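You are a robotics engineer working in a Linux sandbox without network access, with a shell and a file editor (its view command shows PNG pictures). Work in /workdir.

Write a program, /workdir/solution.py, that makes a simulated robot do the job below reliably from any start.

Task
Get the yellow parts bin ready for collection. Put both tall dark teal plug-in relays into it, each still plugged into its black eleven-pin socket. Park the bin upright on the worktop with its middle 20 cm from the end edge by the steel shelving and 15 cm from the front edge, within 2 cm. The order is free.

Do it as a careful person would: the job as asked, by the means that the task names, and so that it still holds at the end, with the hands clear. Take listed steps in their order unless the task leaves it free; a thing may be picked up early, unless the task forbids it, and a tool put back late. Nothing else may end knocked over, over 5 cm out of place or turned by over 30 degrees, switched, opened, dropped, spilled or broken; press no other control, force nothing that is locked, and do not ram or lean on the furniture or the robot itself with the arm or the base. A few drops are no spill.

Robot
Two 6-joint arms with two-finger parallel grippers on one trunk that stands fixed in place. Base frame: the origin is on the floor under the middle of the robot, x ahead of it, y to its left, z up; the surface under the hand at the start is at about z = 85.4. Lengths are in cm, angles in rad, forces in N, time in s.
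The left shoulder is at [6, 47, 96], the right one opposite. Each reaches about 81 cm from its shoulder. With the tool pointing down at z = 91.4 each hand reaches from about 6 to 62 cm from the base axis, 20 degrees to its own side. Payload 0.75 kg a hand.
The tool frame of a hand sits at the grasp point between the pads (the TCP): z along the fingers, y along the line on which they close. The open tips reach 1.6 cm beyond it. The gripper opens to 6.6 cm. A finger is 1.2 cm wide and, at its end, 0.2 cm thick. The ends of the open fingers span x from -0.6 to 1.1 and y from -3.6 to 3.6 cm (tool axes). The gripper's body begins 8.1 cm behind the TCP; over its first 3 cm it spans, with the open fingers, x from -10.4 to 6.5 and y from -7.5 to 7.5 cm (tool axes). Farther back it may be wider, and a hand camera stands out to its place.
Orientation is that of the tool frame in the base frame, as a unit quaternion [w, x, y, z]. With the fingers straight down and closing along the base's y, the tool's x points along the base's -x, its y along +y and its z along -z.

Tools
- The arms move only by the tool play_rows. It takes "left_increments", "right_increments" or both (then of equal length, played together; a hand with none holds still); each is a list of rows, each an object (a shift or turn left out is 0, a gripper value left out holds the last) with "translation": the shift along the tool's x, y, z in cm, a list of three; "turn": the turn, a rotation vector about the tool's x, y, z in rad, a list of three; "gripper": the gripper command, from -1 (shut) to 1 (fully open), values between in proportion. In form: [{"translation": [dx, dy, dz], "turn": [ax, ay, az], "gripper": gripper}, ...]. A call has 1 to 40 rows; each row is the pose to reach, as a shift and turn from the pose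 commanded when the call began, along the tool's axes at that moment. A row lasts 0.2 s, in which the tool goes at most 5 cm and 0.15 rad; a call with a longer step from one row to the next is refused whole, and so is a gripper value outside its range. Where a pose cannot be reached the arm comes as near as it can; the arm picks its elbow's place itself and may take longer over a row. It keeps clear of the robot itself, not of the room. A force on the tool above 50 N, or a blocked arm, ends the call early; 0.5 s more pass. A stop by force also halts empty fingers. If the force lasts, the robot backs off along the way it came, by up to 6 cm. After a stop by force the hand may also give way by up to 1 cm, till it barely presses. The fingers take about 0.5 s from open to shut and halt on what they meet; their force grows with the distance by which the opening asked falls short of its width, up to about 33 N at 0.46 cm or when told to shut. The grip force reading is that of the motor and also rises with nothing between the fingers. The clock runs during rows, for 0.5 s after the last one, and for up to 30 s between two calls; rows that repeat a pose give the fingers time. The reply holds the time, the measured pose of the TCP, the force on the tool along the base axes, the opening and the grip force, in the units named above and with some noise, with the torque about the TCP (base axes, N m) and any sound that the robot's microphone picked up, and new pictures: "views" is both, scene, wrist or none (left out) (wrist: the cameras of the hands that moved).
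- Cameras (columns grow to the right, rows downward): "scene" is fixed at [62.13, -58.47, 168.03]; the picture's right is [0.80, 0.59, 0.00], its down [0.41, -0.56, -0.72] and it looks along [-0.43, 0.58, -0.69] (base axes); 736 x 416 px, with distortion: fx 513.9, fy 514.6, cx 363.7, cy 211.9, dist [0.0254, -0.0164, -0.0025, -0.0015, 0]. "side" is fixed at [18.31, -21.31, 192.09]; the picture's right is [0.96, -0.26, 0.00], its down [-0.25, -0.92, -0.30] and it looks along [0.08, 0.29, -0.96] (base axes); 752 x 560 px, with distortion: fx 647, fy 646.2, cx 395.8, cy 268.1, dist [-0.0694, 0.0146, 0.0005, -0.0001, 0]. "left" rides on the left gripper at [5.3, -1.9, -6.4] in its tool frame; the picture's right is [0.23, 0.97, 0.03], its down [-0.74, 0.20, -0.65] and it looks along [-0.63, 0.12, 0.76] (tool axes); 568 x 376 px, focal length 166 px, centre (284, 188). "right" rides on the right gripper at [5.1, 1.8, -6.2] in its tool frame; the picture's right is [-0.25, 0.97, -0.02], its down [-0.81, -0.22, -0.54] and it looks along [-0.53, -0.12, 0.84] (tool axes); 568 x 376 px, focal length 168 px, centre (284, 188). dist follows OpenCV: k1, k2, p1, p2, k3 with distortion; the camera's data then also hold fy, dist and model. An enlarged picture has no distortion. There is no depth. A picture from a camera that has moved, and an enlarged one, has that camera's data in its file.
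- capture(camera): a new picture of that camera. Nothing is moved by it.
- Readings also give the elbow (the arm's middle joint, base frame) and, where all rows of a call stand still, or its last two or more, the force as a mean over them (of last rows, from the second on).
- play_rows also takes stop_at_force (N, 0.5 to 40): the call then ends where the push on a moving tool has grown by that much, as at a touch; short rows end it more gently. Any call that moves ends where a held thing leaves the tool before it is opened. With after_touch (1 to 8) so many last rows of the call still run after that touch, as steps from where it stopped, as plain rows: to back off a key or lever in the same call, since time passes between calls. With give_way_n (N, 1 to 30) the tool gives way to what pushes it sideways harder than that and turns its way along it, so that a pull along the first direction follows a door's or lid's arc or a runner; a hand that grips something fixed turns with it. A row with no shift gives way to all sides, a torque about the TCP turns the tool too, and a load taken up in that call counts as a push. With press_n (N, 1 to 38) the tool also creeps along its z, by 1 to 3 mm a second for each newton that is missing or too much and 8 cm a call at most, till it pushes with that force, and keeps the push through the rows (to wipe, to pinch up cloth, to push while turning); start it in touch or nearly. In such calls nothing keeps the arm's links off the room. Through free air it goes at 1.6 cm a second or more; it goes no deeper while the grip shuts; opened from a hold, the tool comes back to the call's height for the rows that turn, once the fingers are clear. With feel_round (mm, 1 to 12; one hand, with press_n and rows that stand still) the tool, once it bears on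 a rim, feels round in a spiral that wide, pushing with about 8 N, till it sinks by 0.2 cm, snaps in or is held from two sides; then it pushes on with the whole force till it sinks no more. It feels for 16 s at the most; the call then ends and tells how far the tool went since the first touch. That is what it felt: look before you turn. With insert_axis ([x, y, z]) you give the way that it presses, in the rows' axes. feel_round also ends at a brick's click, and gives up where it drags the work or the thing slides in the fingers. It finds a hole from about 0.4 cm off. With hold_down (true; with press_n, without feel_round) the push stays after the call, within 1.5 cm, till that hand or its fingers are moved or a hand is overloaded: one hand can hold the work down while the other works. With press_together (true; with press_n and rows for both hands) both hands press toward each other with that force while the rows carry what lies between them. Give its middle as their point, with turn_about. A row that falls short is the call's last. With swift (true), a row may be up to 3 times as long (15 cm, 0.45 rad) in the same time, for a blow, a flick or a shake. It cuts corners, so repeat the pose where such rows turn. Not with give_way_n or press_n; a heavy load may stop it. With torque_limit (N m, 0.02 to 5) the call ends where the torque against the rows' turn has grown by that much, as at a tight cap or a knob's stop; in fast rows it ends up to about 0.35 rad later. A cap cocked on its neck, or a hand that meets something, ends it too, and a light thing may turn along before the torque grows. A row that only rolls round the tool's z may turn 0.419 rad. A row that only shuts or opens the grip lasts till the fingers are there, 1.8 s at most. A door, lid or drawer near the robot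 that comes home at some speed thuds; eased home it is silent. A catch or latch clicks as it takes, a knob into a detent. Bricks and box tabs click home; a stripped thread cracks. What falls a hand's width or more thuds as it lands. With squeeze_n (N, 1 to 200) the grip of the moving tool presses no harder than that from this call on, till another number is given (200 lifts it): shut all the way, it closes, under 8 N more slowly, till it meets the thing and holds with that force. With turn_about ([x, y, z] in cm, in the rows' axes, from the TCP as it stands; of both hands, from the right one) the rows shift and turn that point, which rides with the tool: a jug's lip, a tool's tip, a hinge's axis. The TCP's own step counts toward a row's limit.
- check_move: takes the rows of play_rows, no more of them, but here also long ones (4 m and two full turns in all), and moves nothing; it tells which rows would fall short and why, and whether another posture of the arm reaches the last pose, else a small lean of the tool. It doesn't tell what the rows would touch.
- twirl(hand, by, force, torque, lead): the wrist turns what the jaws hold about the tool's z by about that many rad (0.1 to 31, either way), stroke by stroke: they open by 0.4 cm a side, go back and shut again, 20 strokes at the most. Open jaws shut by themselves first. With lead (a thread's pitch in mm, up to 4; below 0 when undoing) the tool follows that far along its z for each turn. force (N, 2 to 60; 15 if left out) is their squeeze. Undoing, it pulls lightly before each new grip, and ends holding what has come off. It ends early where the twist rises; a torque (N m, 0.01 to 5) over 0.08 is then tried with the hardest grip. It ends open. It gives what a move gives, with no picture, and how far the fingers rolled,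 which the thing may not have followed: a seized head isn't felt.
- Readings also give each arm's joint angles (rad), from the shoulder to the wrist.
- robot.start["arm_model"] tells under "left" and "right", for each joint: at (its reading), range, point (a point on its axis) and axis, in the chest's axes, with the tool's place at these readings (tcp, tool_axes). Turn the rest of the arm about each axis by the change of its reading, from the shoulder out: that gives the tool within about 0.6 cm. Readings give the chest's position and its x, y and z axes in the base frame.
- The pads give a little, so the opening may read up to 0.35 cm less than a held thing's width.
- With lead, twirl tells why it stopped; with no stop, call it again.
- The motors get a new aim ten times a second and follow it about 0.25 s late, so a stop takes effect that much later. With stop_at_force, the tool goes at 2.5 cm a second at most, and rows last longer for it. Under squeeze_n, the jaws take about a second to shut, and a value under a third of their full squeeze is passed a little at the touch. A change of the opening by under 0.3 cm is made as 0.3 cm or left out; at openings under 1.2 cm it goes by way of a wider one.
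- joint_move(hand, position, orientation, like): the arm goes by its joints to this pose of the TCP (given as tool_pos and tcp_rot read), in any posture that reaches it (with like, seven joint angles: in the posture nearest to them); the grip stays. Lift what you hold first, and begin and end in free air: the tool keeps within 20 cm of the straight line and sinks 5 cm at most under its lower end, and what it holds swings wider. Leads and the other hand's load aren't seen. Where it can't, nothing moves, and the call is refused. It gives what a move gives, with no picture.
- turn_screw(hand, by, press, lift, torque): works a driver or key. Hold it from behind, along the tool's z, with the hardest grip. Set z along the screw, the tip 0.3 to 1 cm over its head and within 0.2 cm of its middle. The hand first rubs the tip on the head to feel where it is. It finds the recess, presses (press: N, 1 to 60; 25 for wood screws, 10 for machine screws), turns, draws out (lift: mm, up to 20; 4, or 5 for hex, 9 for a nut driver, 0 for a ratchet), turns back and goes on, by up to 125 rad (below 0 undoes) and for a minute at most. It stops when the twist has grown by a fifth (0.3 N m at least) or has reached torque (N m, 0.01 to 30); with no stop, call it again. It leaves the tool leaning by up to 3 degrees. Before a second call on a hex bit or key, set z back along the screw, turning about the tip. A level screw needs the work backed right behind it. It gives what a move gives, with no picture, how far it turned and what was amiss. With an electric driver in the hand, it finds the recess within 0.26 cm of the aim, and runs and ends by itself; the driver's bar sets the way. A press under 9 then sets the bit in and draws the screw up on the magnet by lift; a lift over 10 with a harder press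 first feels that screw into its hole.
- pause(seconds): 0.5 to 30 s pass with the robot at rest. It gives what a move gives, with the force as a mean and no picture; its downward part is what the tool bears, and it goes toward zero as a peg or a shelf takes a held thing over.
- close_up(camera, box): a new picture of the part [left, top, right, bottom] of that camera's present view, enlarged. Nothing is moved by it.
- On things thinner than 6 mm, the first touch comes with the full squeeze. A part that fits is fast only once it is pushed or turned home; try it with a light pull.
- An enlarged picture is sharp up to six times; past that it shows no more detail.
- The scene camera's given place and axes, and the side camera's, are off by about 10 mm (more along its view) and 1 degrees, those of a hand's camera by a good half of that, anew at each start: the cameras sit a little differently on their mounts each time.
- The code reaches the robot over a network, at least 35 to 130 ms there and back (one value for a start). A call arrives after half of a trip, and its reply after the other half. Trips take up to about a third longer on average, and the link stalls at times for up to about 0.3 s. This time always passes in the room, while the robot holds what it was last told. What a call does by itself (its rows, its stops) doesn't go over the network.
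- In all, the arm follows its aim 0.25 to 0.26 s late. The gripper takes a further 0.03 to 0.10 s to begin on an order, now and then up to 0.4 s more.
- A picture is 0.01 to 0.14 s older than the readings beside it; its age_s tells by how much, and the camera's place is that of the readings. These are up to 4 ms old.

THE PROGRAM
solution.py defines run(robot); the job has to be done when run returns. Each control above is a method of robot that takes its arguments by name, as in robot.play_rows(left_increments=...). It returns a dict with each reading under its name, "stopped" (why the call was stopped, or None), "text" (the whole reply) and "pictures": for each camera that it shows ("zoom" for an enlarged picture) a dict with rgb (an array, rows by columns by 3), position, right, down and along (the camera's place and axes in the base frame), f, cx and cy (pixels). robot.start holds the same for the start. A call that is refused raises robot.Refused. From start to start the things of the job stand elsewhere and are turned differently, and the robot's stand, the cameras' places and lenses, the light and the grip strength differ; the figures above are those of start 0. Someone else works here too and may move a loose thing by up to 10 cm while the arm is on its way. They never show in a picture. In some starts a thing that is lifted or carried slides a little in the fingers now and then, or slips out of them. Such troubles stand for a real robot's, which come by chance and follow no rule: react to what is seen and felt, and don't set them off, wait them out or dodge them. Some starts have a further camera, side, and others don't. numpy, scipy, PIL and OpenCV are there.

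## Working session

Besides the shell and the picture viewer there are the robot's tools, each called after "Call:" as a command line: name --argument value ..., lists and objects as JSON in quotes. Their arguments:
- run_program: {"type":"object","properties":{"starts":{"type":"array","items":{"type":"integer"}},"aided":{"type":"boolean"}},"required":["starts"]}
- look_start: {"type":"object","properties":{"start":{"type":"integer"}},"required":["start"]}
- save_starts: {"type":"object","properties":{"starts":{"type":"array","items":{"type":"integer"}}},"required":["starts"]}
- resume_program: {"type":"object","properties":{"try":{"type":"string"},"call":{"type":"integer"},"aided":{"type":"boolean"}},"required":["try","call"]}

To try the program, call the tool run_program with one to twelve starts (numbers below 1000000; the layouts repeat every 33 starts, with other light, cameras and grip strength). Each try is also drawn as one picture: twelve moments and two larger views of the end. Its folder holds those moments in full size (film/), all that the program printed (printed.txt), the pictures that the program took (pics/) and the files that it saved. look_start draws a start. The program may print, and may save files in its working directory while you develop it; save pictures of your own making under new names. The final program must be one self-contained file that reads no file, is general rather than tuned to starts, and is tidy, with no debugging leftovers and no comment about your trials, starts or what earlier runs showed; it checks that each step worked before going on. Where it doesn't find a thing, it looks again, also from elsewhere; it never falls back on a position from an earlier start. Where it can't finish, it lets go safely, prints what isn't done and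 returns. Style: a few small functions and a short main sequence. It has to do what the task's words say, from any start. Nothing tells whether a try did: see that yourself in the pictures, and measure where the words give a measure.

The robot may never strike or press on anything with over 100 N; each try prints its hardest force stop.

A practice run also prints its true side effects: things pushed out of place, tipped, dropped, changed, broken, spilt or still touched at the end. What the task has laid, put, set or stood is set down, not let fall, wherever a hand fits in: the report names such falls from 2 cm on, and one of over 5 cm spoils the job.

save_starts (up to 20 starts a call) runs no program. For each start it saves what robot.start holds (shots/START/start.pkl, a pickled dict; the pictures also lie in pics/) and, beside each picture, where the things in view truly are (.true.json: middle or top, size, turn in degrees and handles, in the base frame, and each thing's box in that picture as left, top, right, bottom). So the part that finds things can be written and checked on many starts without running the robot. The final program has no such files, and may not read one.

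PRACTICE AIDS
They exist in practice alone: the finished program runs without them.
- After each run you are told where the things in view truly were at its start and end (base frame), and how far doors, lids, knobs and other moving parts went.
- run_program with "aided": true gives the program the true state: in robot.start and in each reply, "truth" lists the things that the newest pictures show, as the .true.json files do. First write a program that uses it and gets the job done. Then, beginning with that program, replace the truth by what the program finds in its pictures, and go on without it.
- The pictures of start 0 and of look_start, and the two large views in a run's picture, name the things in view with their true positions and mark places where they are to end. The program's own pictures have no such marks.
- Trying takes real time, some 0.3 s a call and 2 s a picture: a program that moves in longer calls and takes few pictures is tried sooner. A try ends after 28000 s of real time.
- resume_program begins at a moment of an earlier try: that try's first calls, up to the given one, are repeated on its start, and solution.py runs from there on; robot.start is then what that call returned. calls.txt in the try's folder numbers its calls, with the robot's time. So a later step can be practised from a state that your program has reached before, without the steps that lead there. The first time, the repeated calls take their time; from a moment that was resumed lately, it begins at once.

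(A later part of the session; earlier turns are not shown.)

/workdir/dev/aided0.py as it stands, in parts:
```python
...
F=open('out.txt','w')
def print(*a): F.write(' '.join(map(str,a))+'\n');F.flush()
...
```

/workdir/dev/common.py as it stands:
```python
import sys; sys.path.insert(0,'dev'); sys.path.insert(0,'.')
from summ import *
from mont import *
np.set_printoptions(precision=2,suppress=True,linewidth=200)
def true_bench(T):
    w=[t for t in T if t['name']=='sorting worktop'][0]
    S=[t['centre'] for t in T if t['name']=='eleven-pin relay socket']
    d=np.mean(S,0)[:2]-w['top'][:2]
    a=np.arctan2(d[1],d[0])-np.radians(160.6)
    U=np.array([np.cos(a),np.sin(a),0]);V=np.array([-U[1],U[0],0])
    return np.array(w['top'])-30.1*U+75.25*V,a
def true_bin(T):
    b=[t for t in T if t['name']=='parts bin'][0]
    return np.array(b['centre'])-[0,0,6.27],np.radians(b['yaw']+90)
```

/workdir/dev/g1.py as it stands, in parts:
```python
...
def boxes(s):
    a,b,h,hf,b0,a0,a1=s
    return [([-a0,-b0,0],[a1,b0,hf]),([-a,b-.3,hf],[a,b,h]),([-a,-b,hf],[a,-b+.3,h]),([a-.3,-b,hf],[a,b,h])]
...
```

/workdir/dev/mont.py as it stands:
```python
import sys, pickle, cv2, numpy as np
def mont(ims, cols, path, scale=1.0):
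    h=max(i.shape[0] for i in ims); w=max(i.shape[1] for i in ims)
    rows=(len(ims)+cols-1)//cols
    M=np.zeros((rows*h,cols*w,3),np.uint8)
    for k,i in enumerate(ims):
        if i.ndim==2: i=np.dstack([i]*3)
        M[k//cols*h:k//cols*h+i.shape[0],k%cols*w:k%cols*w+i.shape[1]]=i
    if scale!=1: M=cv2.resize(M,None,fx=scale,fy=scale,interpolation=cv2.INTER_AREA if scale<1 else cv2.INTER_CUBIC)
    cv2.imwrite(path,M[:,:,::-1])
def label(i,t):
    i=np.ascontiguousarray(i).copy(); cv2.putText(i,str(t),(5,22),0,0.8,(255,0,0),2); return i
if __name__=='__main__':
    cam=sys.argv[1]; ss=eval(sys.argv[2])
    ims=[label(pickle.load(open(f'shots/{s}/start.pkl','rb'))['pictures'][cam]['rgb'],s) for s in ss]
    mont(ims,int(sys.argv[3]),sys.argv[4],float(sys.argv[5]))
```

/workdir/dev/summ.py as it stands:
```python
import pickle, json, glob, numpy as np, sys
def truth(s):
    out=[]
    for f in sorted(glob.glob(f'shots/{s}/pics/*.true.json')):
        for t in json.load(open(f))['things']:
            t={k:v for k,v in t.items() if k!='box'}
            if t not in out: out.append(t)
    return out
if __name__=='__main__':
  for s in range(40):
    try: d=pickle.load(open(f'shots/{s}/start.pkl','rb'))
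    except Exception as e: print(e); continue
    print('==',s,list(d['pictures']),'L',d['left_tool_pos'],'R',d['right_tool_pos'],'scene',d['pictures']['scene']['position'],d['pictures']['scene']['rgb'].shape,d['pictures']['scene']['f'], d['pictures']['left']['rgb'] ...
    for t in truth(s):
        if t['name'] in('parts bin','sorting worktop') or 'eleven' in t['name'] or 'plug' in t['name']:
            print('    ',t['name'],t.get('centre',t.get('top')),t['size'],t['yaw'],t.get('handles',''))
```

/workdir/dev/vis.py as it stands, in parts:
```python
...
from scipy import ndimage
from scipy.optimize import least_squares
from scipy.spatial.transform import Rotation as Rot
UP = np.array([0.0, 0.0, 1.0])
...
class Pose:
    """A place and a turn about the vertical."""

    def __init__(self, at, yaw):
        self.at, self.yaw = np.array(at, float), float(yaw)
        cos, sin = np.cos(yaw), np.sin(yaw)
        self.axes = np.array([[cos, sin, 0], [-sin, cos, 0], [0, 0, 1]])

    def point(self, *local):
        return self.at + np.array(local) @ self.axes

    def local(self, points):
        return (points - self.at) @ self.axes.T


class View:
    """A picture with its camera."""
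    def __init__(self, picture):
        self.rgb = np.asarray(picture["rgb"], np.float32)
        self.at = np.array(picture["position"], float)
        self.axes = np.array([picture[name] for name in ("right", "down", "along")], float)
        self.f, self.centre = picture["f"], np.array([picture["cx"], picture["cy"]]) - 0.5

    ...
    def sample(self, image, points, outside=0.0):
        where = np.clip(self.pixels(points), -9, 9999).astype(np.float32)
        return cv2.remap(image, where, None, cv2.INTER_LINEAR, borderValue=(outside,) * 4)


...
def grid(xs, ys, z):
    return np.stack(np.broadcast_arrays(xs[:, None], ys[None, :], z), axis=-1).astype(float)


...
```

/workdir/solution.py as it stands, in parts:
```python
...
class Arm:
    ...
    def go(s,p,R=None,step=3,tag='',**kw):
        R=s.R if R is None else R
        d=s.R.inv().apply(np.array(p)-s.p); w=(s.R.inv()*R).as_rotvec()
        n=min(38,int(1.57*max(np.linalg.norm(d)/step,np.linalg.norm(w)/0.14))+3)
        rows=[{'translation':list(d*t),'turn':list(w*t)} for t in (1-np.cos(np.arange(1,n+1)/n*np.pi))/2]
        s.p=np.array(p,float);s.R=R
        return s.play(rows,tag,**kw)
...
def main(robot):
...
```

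View /workdir/dev/a.png

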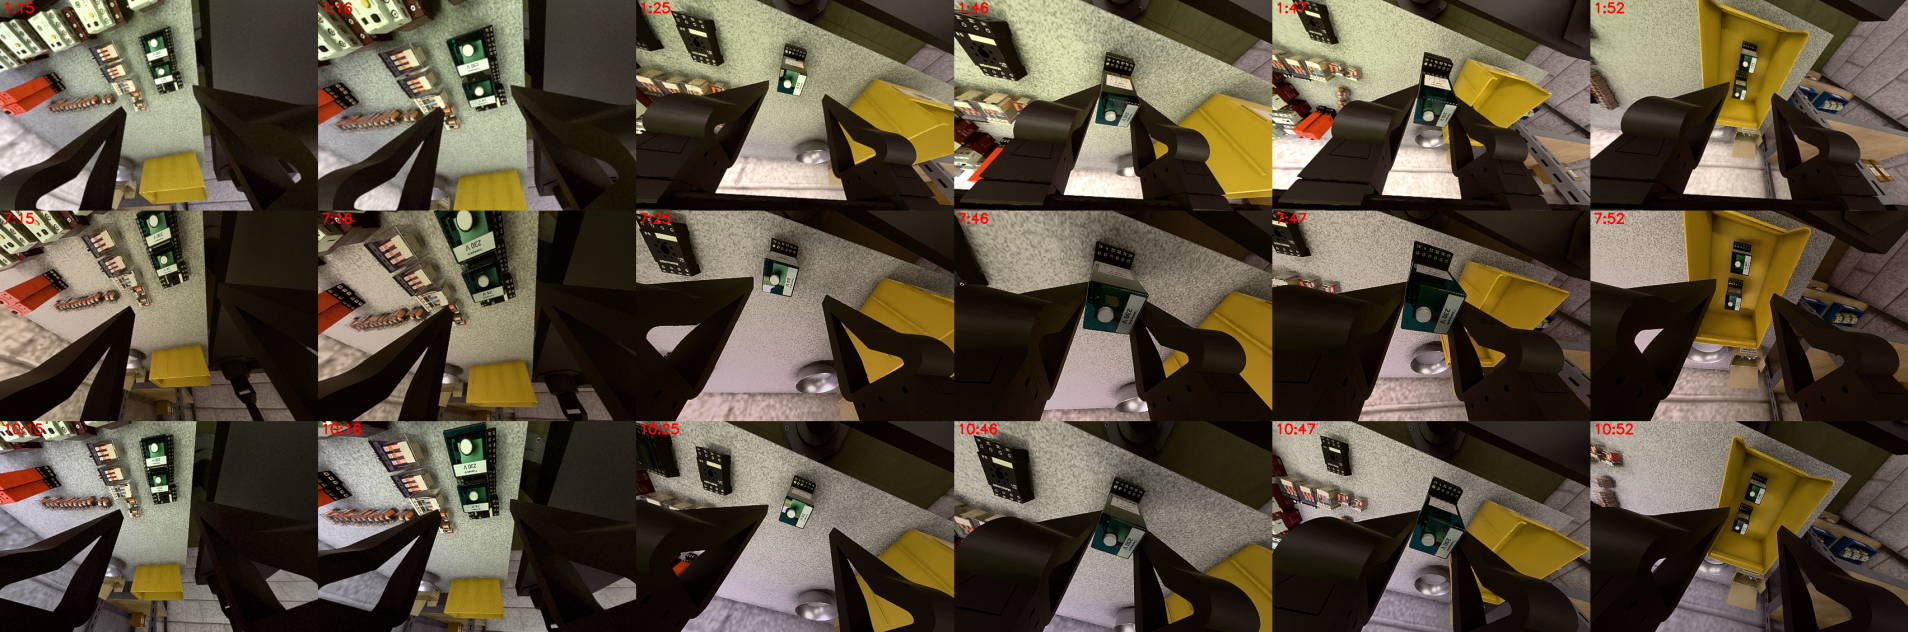

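```bash
cd /workdir && cat >> dev/vis.py <<'E'


RELAY_TOP = 8.1
BUTTON = np.array([0, -0.5, 0.4])


def top_pattern():
    """Points round the white button and label on a relay's top, with their outward normals."""
    angles = np.arange(16) * np.pi / 8
    normals = [np.c_[np.cos(angles), np.sin(angles), 0 * angles]]
    points = [BUTTON + 0.45 * normals[0]]
    for side in (-1, 1):
        points += [np.linspace([-1.3, 1.06 + side * 0.48, 0], [1.3, 1.06 + side * 0.48, 0], 8),
                   np.linspace([side * 1.5, 0.76, 0], [side * 1.5, 1.36, 0], 8)]
        normals += [np.tile([0, side, 0], (8, 1)), np.tile([side, 0, 0], (8, 1))]
    return np.vstack(points), np.vstack(normals)


def top_match(view, grey, buttons, yaws, width):
    """How well relay tops with their buttons at these places show in the picture, from -1 to 1."""
    points, normals = top_pattern()
    axes = np.array([Pose(UP, yaw).axes for yaw in yaws])
    inner, outer = (view.sample(grey, buttons[:, None] + ((points - BUTTON + shift * normals) @ axes).reshape(-1, 3))
                    for shift in (-width, width))
    contrast = np.tanh(2.5 * (inner - outer)).reshape(len(buttons), len(yaws), 6, 8).mean(-1)
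    return 0.7 * contrast.mean(-1) + 0.3 * contrast.min(-1)


def standing_relays(view, near, radius, least=0.5):
    """The relay tops seen within a radius of a point at about their height, best first."""
    grey = np.log(cv2.GaussianBlur(view.rgb.min(-1), (0, 0), 0.6) + 25)
    span = np.arange(-radius, radius, 0.1)
    points = near + grid(span, span, BUTTON[2])
    spots = -ndimage.gaussian_laplace(view.sample(grey, points, 4), 3.2)
    spots[spots < ndimage.maximum_filter(spots, 7)] = 0
    buttons = points.reshape(-1, 3)[np.argsort(-spots, axis=None)[:200]]
    heights = np.arange(-1.5, 1.6, 0.75)[:, None, None]
    buttons = (view.at + (buttons - view.at) * (1 + heights / (near[2] - view.at[2]))).reshape(-1, 3)
    yaws = np.arange(-np.pi, np.pi, np.pi / 24)
    match = top_match(view, grey, buttons, yaws, 0.2)
    found = []
    for _ in range(6):
        i, j = np.unravel_index(match.argmax(), match.shape)
        ray = (buttons[i] - view.at) / (buttons[i, 2] - view.at[2])
        match[np.linalg.norm(np.cross(buttons - view.at, ray), axis=1) < 1] = -1
        moves = np.array([[0.1, 0, 0], [0, 0.1, 0], 0.5 * ray])
        width = max(0.08, 1.1 * np.linalg.norm(buttons[i] - view.at) / view.f)
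        best = minimize(lambda x: -top_match(view, grey, buttons[i] + x[None, :3] @ moves, [yaws[j] + 0.05 * x[3]], min(width, .2))[0, 0],
                        np.zeros(4), method="Nelder-Mead", options={"initial_simplex": np.eye(5, 4), "xatol": 0.05})
        top = Pose(buttons[i] + best.x[:3] @ moves, yaws[j] + 0.05 * best.x[3])
        score = top_match(view, grey, top.at[None], [top.yaw], 0.2)[0, 0]
        if score > least:
            found.append((score, Pose(top.point(*-BUTTON), top.yaw)))
    return sorted(found, key=lambda f: -f[0])
E
sed -i 's/^from scipy.optimize import least_squares/from scipy.optimize import least_squares, minimize/' dev/vis.py
cat > dev/t4.py <<'E'
from common import *
from vis import *
import time
for s in range(40):
    D=pickle.load(open(f'shots/{s}/start.pkl','rb'))
    v=View(D['pictures']['right']);T=truth(s)
    S=np.array([t['centre'] for t in T if t['name']=='eleven-pin relay socket'])+[0,0,6.9]
    t=time.time();F=standing_relays(v,np.array([36,-24,93.3]),22,0)
    print(s,'y%.0f'%D['right_tool_pos'][1],' | '.join('%.2f %s'%(sc,'T dz%.1f a%.0f'%(p.at[2]-S[0,2],np.degrees(p.yaw)) if np.linalg.norm(S-p.at,axis=1).min()<5 and abs(p.yaw)<.4 else 'f') for sc,p in F[:4]),'t%.1f'%(time.time()-t))
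E
python3 dev/t4.py
```

```text
0 y-47 0.91 T dz1.9 a2 | 0.71 T dz0.8 a4 | 0.69 f | 0.69 f t0.5
1 y-8 0.94 T dz1.9 a-2 | 0.93 T dz0.7 a-5 | 0.75 f | 0.74 f t0.4
2 y-10 0.83 f | 0.75 f | 0.74 f | 0.68 f t0.3
3 y-47 0.97 T dz-0.5 a-0 | 0.79 T dz-0.4 a-2 | 0.68 f | 0.66 f t0.3
4 y-12 0.84 T dz1.6 a-1 | 0.83 T dz1.2 a0 | 0.74 f | 0.69 f t0.3
5 y-19 0.86 T dz0.2 a-5 | 0.81 T dz-0.3 a-6 | 0.74 f | 0.66 f t0.3
6 y-11 0.85 f | 0.76 f | 0.69 f | 0.67 f t0.4
7 y-12 0.91 T dz3.0 a3 | 0.86 T dz3.3 a7 | 0.77 f | 0.58 f t0.3
8 y-20 0.97 T dz0.7 a0 | 0.93 T dz0.4 a0 | 0.76 f | 0.66 f t0.3
9 y-11 0.82 f | 0.75 f | 0.64 f | 0.61 f t0.3
10 y-8 0.96 T dz0.2 a-3 | 0.94 T dz0.1 a-7 | 0.70 f | 0.64 f t0.3
11 y-10 0.79 T dz2.0 a-4 | 0.78 T dz2.2 a-1 | 0.68 f | 0.65 f t0.3
12 y-13 0.77 T dz2.9 a0 | 0.70 f | 0.66 f | 0.62 f t0.4
13 y-18 0.82 T dz0.9 a6 | 0.82 T dz1.5 a8 | 0.65 f | 0.64 f t0.4
14 y-9 0.81 f | 0.75 f | 0.66 f | 0.64 f t0.3
15 y-11 0.79 f | 0.76 T dz2.0 a2 | 0.72 T dz2.0 a2 | 0.69 f t0.3
16 y-14 0.91 T dz2.0 a-6 | 0.88 T dz1.4 a-5 | 0.85 f | 0.69 f t0.3
17 y-9 0.93 T dz1.8 a-3 | 0.91 T dz2.1 a2 | 0.69 f | 0.66 f t0.3
18 y-14 0.94 T dz1.1 a1 | 0.91 T dz0.7 a2 | 0.79 f | 0.67 f t0.4
19 y-9 0.89 f | 0.78 f | 0.76 T dz1.0 a9 | 0.76 T dz0.7 a7 t0.3
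20 y-47 0.87 T dz-0.5 a7 | 0.73 f | 0.65 T dz-2.9 a6 | 0.64 f t0.3
21 y-12 0.94 f | 0.88 T dz-0.3 a4 | 0.88 T dz-0.6 a3 | 0.76 f t0.3
22 y-13 0.94 T dz3.8 a-8 | 0.92 T dz4.0 a-8 | 0.86 f | 0.78 f t0.3
23 y-47 0.98 T dz-1.8 a-5 | 0.85 T dz-2.9 a-4 | 0.79 f | 0.71 f t0.3
24 y-8 0.94 T dz-0.4 a0 | 0.93 T dz0.8 a8 | 0.70 f | 0.68 f t0.3
25 y-12 0.80 f | 0.75 f | 0.69 T dz0.7 a-2 | 0.69 T dz0.1 a-3 t0.4
26 y-47 0.95 T dz-1.1 a-9 | 0.75 T dz-2.4 a-4 | 0.70 f | 0.65 f t0.3
27 y-10 0.81 f | 0.66 f | 0.63 f | 0.58 f t0.3
28 y-47 0.95 T dz-0.6 a-2 | 0.80 T dz-0.4 a-3 | 0.70 f | 0.67 f t0.3
29 y-10 0.87 f | 0.82 T dz1.1 a-5 | 0.82 f | 0.80 T dz1.5 a-5 t0.3
30 y-14 0.91 T dz2.1 a-8 | 0.90 T dz2.1 a-8 | 0.84 f | 0.66 f t0.3
31 y-18 0.95 T dz0.9 a3 | 0.93 T dz1.1 a6 | 0.69 f | 0.66 f t0.4
32 y-9 0.96 T dz0.4 a0 | 0.93 T dz1.6 a4 | 0.79 f | 0.73 f t0.3
33 y-10 0.84 T dz1.2 a1 | 0.80 T dz0.8 a1 | 0.74 f | 0.64 f t0.3
34 y-47 0.98 T dz2.8 a-2 | 0.70 f | 0.68 f | 0.59 f t0.3
35 y-9 0.81 f | 0.67 f | 0.62 f | 0.60 f t0.3
36 y-12 0.84 T dz0.5 a-1 | 0.75 T dz0.7 a1 | 0.62 f | 0.61 f t0.3
37 y-12 0.93 T dz-0.8 a-2 | 0.89 T dz0.4 a-1 | 0.78 f | 0.73 f t0.3
38 y-13 0.85 f | 0.81 f | 0.68 f | 0.62 f t0.4
39 y-11 0.82 f | 0.72 f | 0.70 f | 0.69 f t0.3
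```

```bash
cd /workdir && cat > dev/main.py <<'E'
"""Park the yellow bin and put both teal relays, with their sockets, into it.

The left hand slides the bin to its place. No hand reaches both the relays and that place, so the
right hand stands each relay on the bare worktop between the arms and the left one takes it on.
Lengths are in cm, angles in rad.
"""
import cv2
import numpy as np
from scipy import ndimage
from scipy.optimize import least_squares, minimize
from scipy.spatial.transform import Rotation

UP = np.array([0.0, 0.0, 1.0])
TOOL_LENGTH, WRIST_REACH = 20.0, 59.5
FINGERTIP = np.array([0.6, 3.35, 1.6])

# The worktop's frame has its origin at the front corner by the shelving, x to the back, y to the left.
ROUGH_TOP_Z = 85.2
WORKTOP = [([0, -200, -3], [80, 0, 0])]
PARK = (15.0, -20.0, 0.0)

# The bin's frame is under its middle, with x from its low front to its back. Shapes are lists of boxes.
BIN_HULL = [([-11.7, -7.4, 0], [11.7, 7.4, 12.5])]
BIN = [([-11.5, -7.3, 0], [11.5, 7.3, 7]), ([11.4, -7.4, 7], [11.7, 7.4, 12.5]),
       ([-11.7, 7.1, 7], [11.6, 7.4, 12.5]), ([-11.7, -7.4, 7], [11.6, -7.1, 12.5])]
BIN_WALL, BIN_RIM, BIN_FLOOR = 7.25, 12.5, 0.4

# A relay's frame is at the middle of its top, with x along its socket and y toward its label.
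RELAY_HEIGHT, GRIP_DEPTH = 8.1, 1.7
BUTTON = np.array([0, -0.5, 0.4])


class NotDone(Exception):
    """A step that could not be finished."""


class Pose:
    """A place and a turn about the vertical."""

    def __init__(self, at, yaw):
        self.at, self.yaw = np.array(at, float), float(yaw)
        cos, sin = np.cos(yaw), np.sin(yaw)
        self.axes = np.array([[cos, sin, 0], [-sin, cos, 0], [0, 0, 1]])

    def point(self, *local):
        return self.at + np.array(local) @ self.axes

    def local(self, points):
        return (points - self.at) @ self.axes.T


def grid(xs, ys, z):
    return np.stack(np.broadcast_arrays(xs[:, None], ys[None, :], float(z)), axis=-1)


def apart(a, b):
    """Level distance between two points."""
    return np.hypot(*(a - b)[:2])


def nearest_angle(angle, near, period):
    return angle + period * round((near - angle) / period)


def downward(yaw, lean=0.0):
    """Fingers down and closing across the heading yaw, their tips leaning out along it."""
    return Rotation.from_euler("ZY", [yaw, np.pi - lean])


def miss(eye, rays, shape):
    """How far each ray passes outside a shape; negative where it hits."""
    i, j = [1, 2, 0], [2, 0, 1]
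    size, gaps = np.abs(rays) + 1e-9, []
    for low, high in np.array(shape, float):
        half = (high - low) / 2
        gap = np.abs(np.cross(eye - (low + high) / 2, rays)) - half[i] * size[:, j] - half[j] * size[:, i]
        gaps.append((gap / np.hypot(size[:, i], size[:, j])).max(-1))
    return np.min(gaps, axis=0)


class View:
    """A picture from a hand's camera."""

    def __init__(self, picture, arm):
        self.rgb = cv2.GaussianBlur(np.asarray(picture["rgb"], np.float32), (0, 0), 0.7)
        self.hand = arm.at
        self.at = np.array(picture["position"]) + arm.turn.apply(arm.camera_shift)
        self.axes = np.array([picture[name] for name in ("right", "down", "along")], float)
        self.f, self.centre = picture["f"], np.array([picture["cx"], picture["cy"]]) - 0.5

    def rays(self, pixels):
        rays = np.c_[(pixels - self.centre) / self.f, np.ones(len(pixels))] @ self.axes
        return rays / np.linalg.norm(rays, axis=1, keepdims=True)

    def pixels(self, points):
        seen = (points - self.at) @ self.axes.T
        return seen[..., :2] / np.maximum(seen[..., 2:], 0.1) * self.f + self.centre

    def sample(self, image, points, outside=0.0):
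        where = np.clip(self.pixels(points), -9, 9999).astype(np.float32)
        return cv2.remap(image, where, None, cv2.INTER_LINEAR, borderValue=(outside,) * 4)


class Arm:
    """One arm. Its joints are soft, so places are reckoned from the readings, not from the commands."""

    def __init__(self, robot, side):
        self.robot, self.side = robot, side
        self.shoulder = np.add(robot.start["chest position"], robot.start["arm_model"][side]["point"][1])
        self.opening, self.camera_shift = 6.6, np.zeros(3)
        self.read(robot.start)
        self.aim = self.turn
        self.first_view, self.first_turn = View(robot.start["pictures"][side], self), self.turn

    def read(self, reply):
        self.at = np.array(reply[f"{self.side}_tool_pos"])
        self.turn = Rotation.from_quat(np.roll(reply[f"{self.side}_tcp_rot"], -1))
        self.gap = reply[f"{self.side}_finger_gap"]

    def play(self, rows, **options):
        rows = [dict(row, gripper=self.opening / 3.3 - 1) for row in rows]
        reply = self.robot.play_rows(**{f"{self.side}_increments": rows}, **options)
        self.read(reply)
        if reply["stopped"]:
            self.aim = self.turn
        return not reply["stopped"]

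    def shift(self, by, turn=None, step=3.0, **options):
        """One smooth straight move of at most step a row. False if it was stopped."""
        turn = self.aim if turn is None else turn
        by, twist = self.aim.inv().apply(by), (self.aim.inv() * turn).as_rotvec()
        count = min(40, 3 + int(np.pi / 2 * max(np.linalg.norm(by) / step, np.linalg.norm(twist) / 0.14)))
        parts = (1 - np.cos(np.arange(1, count + 1) * np.pi / count)) / 2
        self.aim = turn
        return self.play([{"translation": (by * t).tolist(), "turn": (twist * t).tolist()} for t in parts], **options)

    def go(self, to, turn=None, within=1.0, **options):
        """Move till the readings are near a place. False if the move was stopped."""
        for _ in range(3):
            if not self.shift(to - self.at, turn, **options):
                return False
            if np.linalg.norm(to - self.at) < within:
                break
        return True

    def open(self, opening):
        self.opening = opening
        self.play([{}] * 2)

    def heading(self, point):
        return np.arctan2(*(point - self.shoulder)[1::-1])

    def reaches(self, point, turn):
        return np.linalg.norm(point - turn.apply(TOOL_LENGTH * UP) - self.shoulder) < WRIST_REACH

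    def drawn_in(self, point, turn):
        """The point, or the next one toward the shoulder at its height that the hand reaches."""
        way = np.linspace(point, [*self.shoulder[:2], point[2]], 200)
        return next((p for p in way if self.reaches(p, turn)), point)

    def rise(self, z, **options):
        return self.at[2] > z - 1 or self.go(self.drawn_in([*self.at[:2], z], self.aim), **options)

    def travel(self, to, turn, **options):
        """Go to a place, or as near as the arm reaches: up first, then across, then down."""
        over = self.drawn_in([*to[:2], max(to[2], min(self.at[2], ROUGH_TOP_Z + 20))], turn)
        if not self.rise(min(to[2], ROUGH_TOP_Z + 20)):
            return False
        if over[2] > to[2] + 2 and apart(over, self.at) > 3 and not self.shift(over - self.at, turn):
            return False
        return self.go(self.drawn_in(to, turn), turn, **options)

    def look(self, point=None, zoom=2.0):
        """A new picture; given a point, the part round it, enlarged."""
        if point is None:
            return View(self.robot.capture(camera=self.side)["pictures"][self.side], self)
        first = self.first_view
        middle = first.pixels(first.hand + (self.first_turn * self.turn.inv()).apply(point - self.at))
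        size = np.array(first.rgb.shape[1::-1])
        corner = np.clip(middle - size / zoom / 2, 0, size - size / zoom)
        box = [int(edge) for edge in (*corner, *(corner + size / zoom))]
        return View(self.robot.close_up(camera=self.side, box=box)["pictures"]["zoom"], self)

    def look_from(self, place, turn):
        self.travel(np.array(place, float), turn, within=3)
        return self.look()


# ---------------------------------------------------------------- seeing

def camera_shift(arm, views):
    """Where the camera truly sits on the hand, from the open fingertips: they are dark in every view."""
    plane = grid(np.arange(-4, 4, 0.04), np.arange(-8, 8, 0.04), FINGERTIP[2])
    brightest = np.max([view.rgb.max(-1) for view in views], axis=0)
    dark = views[-1].sample(brightest, arm.at + plane @ arm.turn.as_matrix().T, 255) < 75
    patches, _ = ndimage.label(ndimage.binary_opening(dark, iterations=2))
    tips = []
    for side in (-1, 1):
        half = side * plane[..., 1] > 0
        finger = plane[half & (patches == np.bincount(patches[half], minlength=2)[1:].argmax() + 1)]
        if not len(finger):
            return None
        tips.append(finger[np.argmax(finger[:, 0] - 0.7 * side * finger[:, 1])])
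    span = tips[1] - tips[0]
    eye = arm.turn.inv().apply(views[-1].at - arm.at)
    shift = FINGERTIP * [1, 0, 1] + (eye - np.mean(tips, axis=0)) * 2 * FINGERTIP[1] / span[1] - eye
    return shift if abs(span[0]) < 0.4 and np.linalg.norm(shift) < 3 else None


def yellow_patch(view):
    """Masks of the largest yellow patch, holes filled, and of what is dark enough to be a finger."""
    yellow = view.rgb[..., :2].min(-1) - view.rgb[..., 2]
    patches, count = ndimage.label(ndimage.binary_opening(yellow > max(45, 0.42 * np.percentile(yellow, 99.5))))
    patch = patches == np.bincount(patches.ravel(), minlength=2)[1:].argmax() + 1
    if patch.sum() < 1000:
        return None
    dark = view.rgb[..., 1] < 0.35 * np.median(view.rgb[patch, 1])
    return ndimage.binary_fill_holes(patch), dark


def bin_outline(view):
    """Rays along the bin's outline, where neither a finger nor the picture's border cuts it."""
    masks = yellow_patch(view)
    if masks is None:
        return np.empty((0, 3))
    patch, dark = masks
    hidden = ndimage.binary_dilation(dark, iterations=4, border_value=1)
    return view.rays(np.argwhere(patch & ~ndimage.binary_erosion(patch) & ~hidden)[:, ::-1])


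def rough_bin(view, z):
    """The pose at which the bin covers the yellow patch best, or None."""
    masks = yellow_patch(view)
    if masks is None:
        return None
    patch, dark = (mask[::12, ::12] for mask in masks)
    rays, yellow = view.rays(12 * np.argwhere(~dark)[:, ::-1]), patch[~dark]
    middle = rays[yellow].mean(0)
    best = Pose(view.at + middle * (z + BIN_RIM / 2 - view.at[2]) / middle[2] - BIN_RIM / 2 * UP, 0)
    steps = np.arange(-4, 5)
    for stride, twist in ((2.5, 0.25), (0.7, 0.05)):
        places, tried = best.at + grid(steps * stride, steps * stride, 0).reshape(-1, 3), []
        for yaw in best.yaw + twist * steps:
            axes = Pose(UP, yaw).axes
            gap = miss(((view.at - places) @ axes.T)[:, None], rays @ axes.T, BIN_HULL)
            wrong = np.clip(np.where(yellow, gap, -gap), 0, 2).sum(1)
            tried.append((wrong.min(), Pose(places[wrong.argmin()], yaw)))
        best = min(tried, key=lambda t: t[0])[1]
    return best


def edge_points(view, frame, across, along):
    """Points on the straight edge, roughly along a frame's y, at which the pale worktop begins."""
    across, along = np.arange(*across, 0.2), np.arange(*along, 0.4)
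    points = frame.at + grid(across, along, 0) @ frame.axes
    grey = np.log(view.sample(view.rgb.min(-1), points, np.nan) + 20)
    rise = np.nan_to_num(ndimage.gaussian_filter(grey, (1.5, 1), order=(1, 0), truncate=2.5))
    columns = np.arange(len(along))
    slants = np.round(np.outer(np.arange(-0.5, 0.5, 0.01), columns - columns.mean())).astype(int)
    lines = np.clip(np.arange(len(across))[:, None, None] + slants, 3, len(across) - 4).reshape(-1, len(along))
    line = lines[np.clip(rise[lines, columns], 0, 0.15).sum(1).argmax()]
    rows = line + rise[line + np.arange(-3, 4)[:, None], columns].argmax(0) - 3
    return points[rows, columns][(rise[rows, columns] > 0.06) & (np.abs(rows - line) < 3)]


def worktop_edges(view):
    """A rough pose of the worktop and rays along its front and end edges, or None."""
    front = edge_points(view, Pose(ROUGH_TOP_Z * UP, 0), (8, 46), (-5, 38))
    if len(front) < 30:
        return None
    slope, offset = np.polyfit(front[:, 1], front[:, 0], 1)
    frame = Pose([offset, 0, ROUGH_TOP_Z], -np.arctan(slope) - np.pi / 2)
    end = edge_points(view, frame, (-64, -28), (0.5, 24))
    if len(end) < 20:
        return None
    corner = frame.point(np.median(frame.local(end)[:, 0]), 0, 0)
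    return Pose(corner, frame.yaw + np.pi / 2), view.rays(view.pixels(np.vstack([front, end])))


def fit_shapes(views, shapes, poses, outlines, z_weight):
    """Fit shapes that share a floor level to their outlines in each view, along with each view's own error.

    Gives the poses and the least share of an outline that agrees.
    """
    def unpack(x):
        places = x[1:1 + 3 * len(poses)].reshape(-1, 3)
        return [Pose([*p[:2], x[0]], p[2]) for p in places], x[1 + places.size:].reshape(-1, 6)

    def misses(x):
        fitted, errors = unpack(x)
        for view, error, rays_seen in zip(views, errors, outlines):
            turn = Rotation.from_rotvec(error[:3]).as_matrix().T
            eye = view.hand + error[3:] + (view.at - view.hand) @ turn
            for shape, pose, rays in zip(shapes, fitted, rays_seen):
                yield miss(pose.local(eye), rays @ turn @ pose.axes.T, shape)

    def cost(x, scale):
        doubts = unpack(x)[1] * [16, 16, 12, 1.6, 1.6, 1.6]
        fits = 2 * scale * np.arctan(np.concatenate(list(misses(x))) / scale)
        return np.r_[fits, doubts.ravel(), z_weight * (x[0] - poses[0].at[2])]

    x = np.r_[poses[0].at[2], np.ravel([[*p.at[:2], p.yaw] for p in poses]), np.zeros(6 * len(views))]
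    for scale in (3, 0.8, 0.3):
        x = least_squares(cost, x, args=(scale,), x_scale="jac", ftol=1e-4, max_nfev=40).x
    return unpack(x)[0], min((np.mean(np.abs(m) < 0.4) for m in misses(x) if len(m)), default=0)


def top_pattern():
    """Points round the white button and label of a relay's top, from the button, and their outward normals."""
    angles = np.arange(16) * np.pi / 8
    normals = [np.c_[np.cos(angles), np.sin(angles), 0 * angles]]
    points = [BUTTON + 0.45 * normals[0]]
    for side in (-1, 1):
        points += [np.linspace([-1.3, 1.06 + side * 0.48, 0], [1.3, 1.06 + side * 0.48, 0], 8),
                   np.linspace([side * 1.5, 0.76, 0], [side * 1.5, 1.36, 0], 8)]
        normals += [np.tile([0, side, 0], (8, 1)), np.tile([side, 0, 0], (8, 1))]
    return np.vstack(points) - BUTTON, np.vstack(normals)


def top_match(view, grey, buttons, yaws, width=0.15):
    """How well a relay's top shows for each place of its button and each yaw; 1 at best."""
    points, normals = top_pattern()
    axes = np.array([Pose(UP, yaw).axes for yaw in yaws])
    inner, outer = (view.sample(grey, buttons[:, None] + ((points + shift * normals) @ axes).reshape(-1, 3), 4)
                    .reshape(len(buttons), len(yaws), 6, 8) for shift in (-width, width))
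    contrast = np.tanh(3 * (inner - outer)).mean(-1)
    return 0.7 * contrast.mean(-1) + 0.3 * contrast.min(-1) - inner.std((-1, -2))


def refine_top(view, grey, button, yaw):
    """The best match near a rough one, and its pose. The pattern's size tells the height."""
    moves = np.array([[0.1, 0, 0], [0, 0.1, 0], 0.5 * (button - view.at) / (button - view.at)[2]])

    def match(x, width):
        return top_match(view, grey, button + x[None, :3] @ moves, [yaw + 0.05 * x[3]], width)[0, 0]

    x = minimize(lambda x: -match(x, 0.15) - match(x, 0.06), np.zeros(4), method="Nelder-Mead",
                 options={"initial_simplex": np.eye(5, 4), "xatol": 0.05, "maxfev": 150}).x
    top = Pose(button + x[:3] @ moves, yaw + 0.05 * x[3])
    return match(x, 0.15), Pose(top.point(*-BUTTON), top.yaw)


def top_candidates(view, near, radius):
    grey = np.log(view.rgb.min(-1) + 25)
    span = np.arange(-radius, radius, 0.1)
    points = near + grid(span, span, BUTTON[2])
    spots = -ndimage.gaussian_laplace(view.sample(grey, points, 4), 3.2)
    spots[spots < ndimage.maximum_filter(spots, 7)] = 0
    rays = points.reshape(-1, 3)[np.argsort(-spots, axis=None)[:120]] - view.at
    buttons = view.at + rays[:, None] * np.linspace(0.85, 1.15, 7)[:, None]
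    yaws = np.arange(-np.pi, np.pi, np.pi / 30)
    match = top_match(view, grey, buttons.reshape(-1, 3), yaws).reshape(len(rays), -1)
    found = []
    for spot in np.argsort(-match.max(1))[:4]:
        depth, turn = divmod(match[spot].argmax(), len(yaws))
        found.append(refine_top(view, grey, buttons[spot, depth], yaws[turn]))
    return found


def standing_relays(view, near, radius):
    """The relay tops that show round a point at about their height, nearest first."""
    return sorted((top for match, top in top_candidates(view, near, radius) if match > 0.72),
                  key=lambda top: apart(top.at, near))


# ---------------------------------------------------------------- the bin

def calibrate(arm, outlooks):
    views = [arm.first_view]
    for place, yaw in outlooks:
        views.append(arm.look_from(place, downward(yaw, 0.1)))
        shift = camera_shift(arm, views) if len(views) > 2 else None
        if shift is not None:
            arm.camera_shift = shift
            return


def find_worktop(left):
    for place in ((27, 26, 117), (22, 34, 117), (32, 18, 114)):
        edges = worktop_edges(left.look_from(place, downward(0, 0.05)))
        if edges:
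            return edges[0]
    raise NotDone("the worktop's corner was not found")


def survey(left, worktop):
    """The poses of the worktop and the bin, from views over the corner and along the front edge."""
    for back, height in ((3, 31), (0, 33), (5, 28)):
        views = [left.look_from(worktop.point(back, y, height), downward(worktop.yaw + yaw, 0.08))
                 for y, yaw in ((-9, -0.25), (-24, -0.15), (-39, 0))]
        edges = [worktop_edges(view) for view in views]
        box = rough_bin(views[1], worktop.at[2])
        if box and sum(map(bool, edges)) >= 2:
            outlines = [(e[1] if e else np.empty((0, 3)), bin_outline(view)) for view, e in zip(views, edges)]
            poses, agreed = fit_shapes(views, (WORKTOP, BIN), (worktop, box), outlines, 0.7)
            if agreed > 0.5:
                return poses
    raise NotDone("the bin or the worktop's edges could not be measured")


def see_bin(view, z):
    """The bin's pose from one close view, or None."""
    box = rough_bin(view, z)
    if box:
        (box,), agreed = fit_shapes([view], [BIN], [box], [[bin_outline(view)]], 2)
        return box if agreed > 0.5 else None


def wall_grip(arm, box):
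    """Place and turn for pinching the near side wall, as close to its middle as the arm reaches."""
    side = np.sign(box.local(arm.shoulder)[1])
    for along, lean in ((0, 0), (0, 0.25), (-4, 0.25), (-8, 0.25), (-8, 0.5), (-8, 0.7)):
        place, turn = box.point(along, side * BIN_WALL, BIN_RIM - 1.3), downward(box.yaw, lean)
        if arm.reaches(place + 6 * UP, turn):
            return place, turn


def pinch_bin(arm, box):
    """Pinch the bin's wall once two looks in a row agree. Gives the bin's pose, or None."""
    height = 14
    for _ in range(7):
        grip = wall_grip(arm, box)
        if not grip or not arm.travel(grip[0] + height * UP, grip[1]):
            return None
        last, box = box, see_bin(arm.look(), box.at[2])
        if not box:
            return None
        if height < 14 and apart(last.at, box.at) < 0.8:
            break
        height = 6 if apart(last.at, box.at) < 3 else 14
    else:
        return None
    grip = wall_grip(arm, box)
    if grip and arm.go(*grip, within=0.6, step=1, stop_at_force=15):
        arm.open(0)
        if 0.1 < arm.gap < 1.2:
            return box


def slide_bin(arm, box, goal):
    """Slide the pinched bin toward the front till it is level with the goal, then along to it."""
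    held, turn, z = box.local(arm.at), arm.aim, arm.at[2]
    offset = goal.local(box.at)
    stops = [Pose(goal.point(0, offset[1], 0), goal.yaw)] if offset[0] > 1.5 and abs(offset[1]) > 3 else []
    arm.shift(1.4 * UP)
    for stop in stops + [goal]:
        new_turn = Rotation.from_euler("z", stop.yaw - box.yaw) * turn
        for _ in range(2):
            way = (stop.point(*held) - arm.at) * [1, 1, 0]
            if np.linalg.norm(way) > 0.3 and not (arm.gap > 0.1 and arm.shift(way, new_turn, step=1.5)):
                return
    arm.shift(min(0, z - arm.at[2] - 0.5) * UP, step=1)


def park_bin(left, right, worktop, within):
    """Move the bin till a survey finds it at its place. Gives the poses of the worktop and the bin."""
    for tries_left in range(6, -1, -1):
        worktop, box = survey(left, worktop)
        goal = Pose(worktop.point(*PARK), worktop.yaw)
        if apart(box.at, goal.at) < (within if tries_left > 2 else 1.6):
            return worktop, box
        arm = left if wall_grip(left, box) else right
        if arm is right:
            goal = Pose(goal.point(0, goal.local(box.at)[1], 0), goal.yaw)
            rest(left)
        if tries_left:
            box = pinch_bin(arm, box)
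            if box:
                slide_bin(arm, box, goal)
            arm.open(6.6)
            arm.rise(worktop.at[2] + BIN_RIM + 7)
            if arm is right:
                rest(right)
    raise NotDone("the bin is not at its place")


# ---------------------------------------------------------------- the relays

def rest(arm):
    side = np.sign(arm.shoulder[1])
    arm.travel(np.array([26, side * 28, ROUGH_TOP_Z + 27]), downward(-side * 0.5), within=4)


def in_bin(box, point):
    return np.all(np.abs(box.local(point)[:2]) < BIN_HULL[0][1][:2])


def find_relay(left, right, worktop, box):
    """A relay outside the bin; of several, the one nearest to the bin."""
    for back in (10, 16):
        for y in (-22, -4, -42, 10):
            arm = right if y < 0 else left
            near = worktop.point(back, y - worktop.at[1], RELAY_HEIGHT)
            arm.travel(near + 17 * UP, downward(0), within=3)
            relays = [r for r in standing_relays(arm.look(near), near, 20) if not in_bin(box, r.at)]
            if relays:
                return min(relays, key=lambda r: apart(r.at, box.at))
            rest(arm)
    raise NotDone("a relay was not found")


def relay_turn(arm, relay, lean):
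    """The fingers close along the socket, whose ends keep other things away from the relay."""
    return downward(nearest_angle(relay.yaw + np.pi / 2, arm.heading(relay.at), np.pi), lean)


def holds_relay(arm):
    return arm.opening == 0 and 2.9 < arm.gap < 4.1


def take_relay(arm, relay, lean):
    """Grip a standing relay once two looks in a row agree. Gives its pose, or None."""
    height = 11
    for _ in range(7):
        if not arm.travel(relay.at + height * UP, relay_turn(arm, relay, lean)):
            return None
        seen = standing_relays(arm.look(relay.at), relay.at, 12) or standing_relays(arm.look(), relay.at, 14)
        if not seen:
            return None
        moved, relay = apart(seen[0].at, relay.at), seen[0]
        if height < 11 and moved < 0.5:
            break
        height = 4 if moved < 3 else 11
    else:
        return None
    if arm.go(relay.at - GRIP_DEPTH * UP, relay_turn(arm, relay, lean), within=0.5, step=1, stop_at_force=15):
        arm.open(0)
        if holds_relay(arm):
            return relay


def set_down(arm, z):
    """Lower the held relay to about a height of the hand, press lightly till it stands, and let go."""
    arm.go(np.array([*arm.at[:2], z + 1.5]), step=2)
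    for _ in range(5):
        before = arm.at[2]
        if not holds_relay(arm) or not arm.play([{}] * 8, press_n=5, insert_axis=arm.aim.inv().apply(-UP).tolist()):
            break
        if before - arm.at[2] < 0.5:
            break
    held = holds_relay(arm)
    arm.open(5)
    return held


def hand_over_plan(left, right, worktop, relay):
    """A pose for the relay's top that both hands reach, and the lean that the right one needs."""
    for lean in (0, 0.2, 0.35, 0.5):
        for back in (10, 9, 8, 7):
            for y in np.arange(-48, -37):
                spot = Pose(worktop.point(back, y, RELAY_HEIGHT), worktop.yaw)
                if all(arm.reaches(pose.at + 4 * UP, relay_turn(arm, pose, tilt))
                       for arm, pose, tilt in ((left, spot, 0), (right, spot, lean), (right, relay, lean))):
                    return spot, lean
    raise NotDone("a relay is out of reach")


def hand_over(left, right, worktop, relay):
    """Stand a relay within the left hand's reach. Gives its new pose, or None."""
    spot, lean = hand_over_plan(left, right, worktop, relay)
    relay, done = take_relay(right, relay, lean), False
    if relay:
        z = right.at[2]
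        right.rise(z + 4.5, step=1.5) and right.go(np.array([*spot.at[:2], z + 4.5]), relay_turn(right, spot, lean), 2)
        done = holds_relay(right) and set_down(right, z)
    right.open(6.6)
    right.rise(worktop.at[2] + RELAY_HEIGHT + 4)
    rest(right)
    return spot if done else None


def look_into_bin(left, box):
    """The bin's pose, how many things are in it, and a free place on its floor."""
    view = left.look_from(box.point(2, 0, BIN_RIM + 15), downward(box.yaw, -0.1))
    box = see_bin(view, box.at[2]) or box
    points = box.at + grid(np.arange(-11, 11, 0.2), np.arange(-6.6, 6.6, 0.2), 4) @ box.axes
    yellow = view.rgb[..., :2].min(-1) - view.rgb[..., 2]
    taken = ndimage.binary_opening(view.sample(yellow, points, 255) < 35, iterations=3)
    room = 0.2 * ndimage.distance_transform_edt(~taken) if taken.any() else np.full(taken.shape, 9.0)
    local = box.local(points)
    merit = np.minimum(room, 5) - 0.3 * np.abs(np.abs(local[..., 0] + 0.1) - 4.5) - np.abs(local[..., 1])
    merit[(np.abs(local[..., 0]) > 7) | (np.abs(local[..., 1]) > 1)] = -9
    count = max(ndimage.label(taken)[1], round(taken.sum() * 0.2 ** 2 / 30))
    return box, count, points.reshape(-1, 3)[merit.argmax()] + (BIN_FLOOR - 4) * UP


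def put_in_bin(left, box, relay, place):
    if take_relay(left, relay, 0):
        z, turn = left.at[2], downward(box.yaw)
        left.rise(z + 4, step=1.5) and left.rise(z + BIN_RIM + 3) and \
            left.go(np.array([*place[:2], z + BIN_RIM + 3]), turn, within=0.8)
        if holds_relay(left):
            set_down(left, z + BIN_FLOOR)
    left.open(5)
    left.rise(box.at[2] + RELAY_HEIGHT + 4)
    left.rise(box.at[2] + BIN_RIM + 7)
    left.open(6.6)


def load_relays(left, right, worktop, box):
    for _ in range(10):
        box, count, place = look_into_bin(left, box)
        if count >= 2:
            return
        relay = find_relay(left, right, worktop, box)
        if not left.reaches(relay.at + 4 * UP, downward(0)):
            relay = hand_over(left, right, worktop, relay)
        if relay:
            rest(right)
            put_in_bin(left, box, relay, place)
    raise NotDone("not both relays are in the bin")


def run(robot):
    left, right = Arm(robot, "left"), Arm(robot, "right")
    try:
        if left.at[1] > 30:
            left.go(np.array([20, *left.at[1:]]), within=3)
            left.go(np.array([20, 26, left.at[2]]), within=3)
        rest(right)
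        calibrate(left, [((27, 14, 115), 0), ((27, 26, 117), -0.4), ((32, 22, 114), 0.2)])
        calibrate(right, [((36, -14, 110), 0.7), ((30, -12, 111), 0.3), ((38, -20, 112), 0.9)])
        rest(right)
        worktop, box = park_bin(left, right, find_worktop(left), 0.8)
        load_relays(left, right, worktop, box)
        park_bin(left, right, worktop, 1.1)
    except NotDone as problem:
        print(f"Not done: {problem}.")
E
cat > dev/wrap.py <<'E'


# ======== development logging
import pickle as _pk, time as _tm, traceback as _tb
np.set_printoptions(precision=2, suppress=True, linewidth=250)
_LOG, _OUT, _LAST = [], [], [None]
def _say(*a): _OUT.append(' '.join(map(str, a)))
def _fmt(x):
    if isinstance(x, Pose): return '<%.1f %.1f %.1f %.0fd>' % (*x.at, np.degrees(x.yaw))
    if isinstance(x, Arm): return x.side
    if isinstance(x, View): return 'V%s' % getattr(x, 'n', '?')
    if isinstance(x, (float, np.floating)): return '%.2f' % x
    if isinstance(x, np.ndarray): return str(x) if x.size < 7 else 'a%d' % len(x)
    if isinstance(x, Rotation): return 'R'
    if isinstance(x, (list, tuple)):
        s = '(' + ', '.join(map(_fmt, x)) + ')'
        return s if len(s) < 200 and '-200' not in s and '11.5' not in s[:12] else '..'
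    return str(x)
def _trace(name):
    f = globals().get(name)
    if f is None: return
    def g(*a, **k):
        t = _tm.process_time(); r = f(*a, **k)
        _say('*', name, _fmt(a), '->', _fmt(r), 'cpu%.1f' % (_tm.process_time() - t)); return r
    globals()[name] = g
for _n in ('camera_shift fit_shapes top_candidates survey pinch_bin find_relay take_relay set_down hand_over_plan '
           'look_into_bin lying_candidate fallen_relay take_fallen socket_shows bin_route search').split(): _trace(_n)
_vi = View.__init__
def _vinit(self, *a): _vi(self, *a); self.n = len(_LOG) - 1
View.__init__ = _vinit
class _Robot:
    def __init__(s, r): s._r, s.start, s.Refused = r, r.start, r.Refused; _LOG.append(('start', {}, r.start))
    def __getattr__(s, name):
        def call(**k):
            r = getattr(s._r, name)(**k); _LOG.append((name, k, r))
            if name == 'play_rows':
                h = 'left' if 'left_increments' in k else 'right'
                extra = [l for l in r['text'].split('\n') if not l.startswith(('left_', 'right_', 'time', 'chest')) and 'joints allow' not in l]
                _say('  ', len(_LOG) - 1, r['time_s'], h[0], r[h + '_tool_pos'], 'gap', r[h + '_finger_gap'], r[h + '_grip_force'], 'Fz', r[h + '_contact_force'][2], *[o for o in k if 'incr' not in o], *extra)
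            cur = [(t['name'][:4], t['centre'], t['yaw'], t.get('tilt')) for t in r.get('truth', []) if t['name'] in ('parts bin', 'eleven-pin relay socket')]
            new = [c for c in cur if c not in (_LAST[0] or [])]
            if new: _say('      T', *new)
            if cur: _LAST[0] = cur
            return r
        return call
_run = run
def run(robot):
    try: _run(_Robot(robot))
    except Exception: _say(_tb.format_exc()); raise
    finally:
        open('out.txt', 'w').write('\n'.join(_OUT) + '\n'); _pk.dump(_LOG, open('log.pkl', 'wb'))
E
cat > dev/build.sh <<'E'
#!/bin/bash
cd /workdir; cat dev/main.py dev/wrap.py $1 > solution.py; python3 -c "import solution"
E
chmod +x dev/build.sh; dev/build.sh
cat > dev/t5.py <<'E'
from common import *
from main import *
class R: pass
for s in (1,7,10,16):
    L=pickle.load(open(f'runs/006_start{s}/log.pkl','rb'));r=R();r.start=L[0]
    for h in('left','right'):
        a=Arm(r,h);vs=[a.first_view]
        for x in [x for x in L[1:] if h in x['pictures']][:2]:
            a.read(x);vs.append(View(x['pictures'][h],a))
        print(s,h,camera_shift(a,vs))
A=[]
for s in range(40):
    r=R();r.start=pickle.load(open(f'shots/{s}/start.pkl','rb'));a=Arm(r,'left');c=camera_shift(a,[a.first_view])
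    if c is not None: A.append(c)
print(len(A),np.mean(A,0),np.std(A,0))
E
python3 dev/t5.py; df -h /workdir | tail -1
```

```text
1 left [ 0.21  0.16 -0.67]
1 right [ 0.18 -0.01 -0.21]
7 left [-0.53  0.07 -0.44]
7 right [-0.71 -0.1   1.29]
10 left [-0.02  0.24 -0.48]
10 right [-0.43  0.12  0.02]
16 left [-0.52  0.87  0.95]
16 right [ 0.04 -0.47 -0.69]
31 [-0.27  0.14  0.03] [0.34 0.28 0.48]
/dev/vda        252G  2.0G   80G   3% /
```

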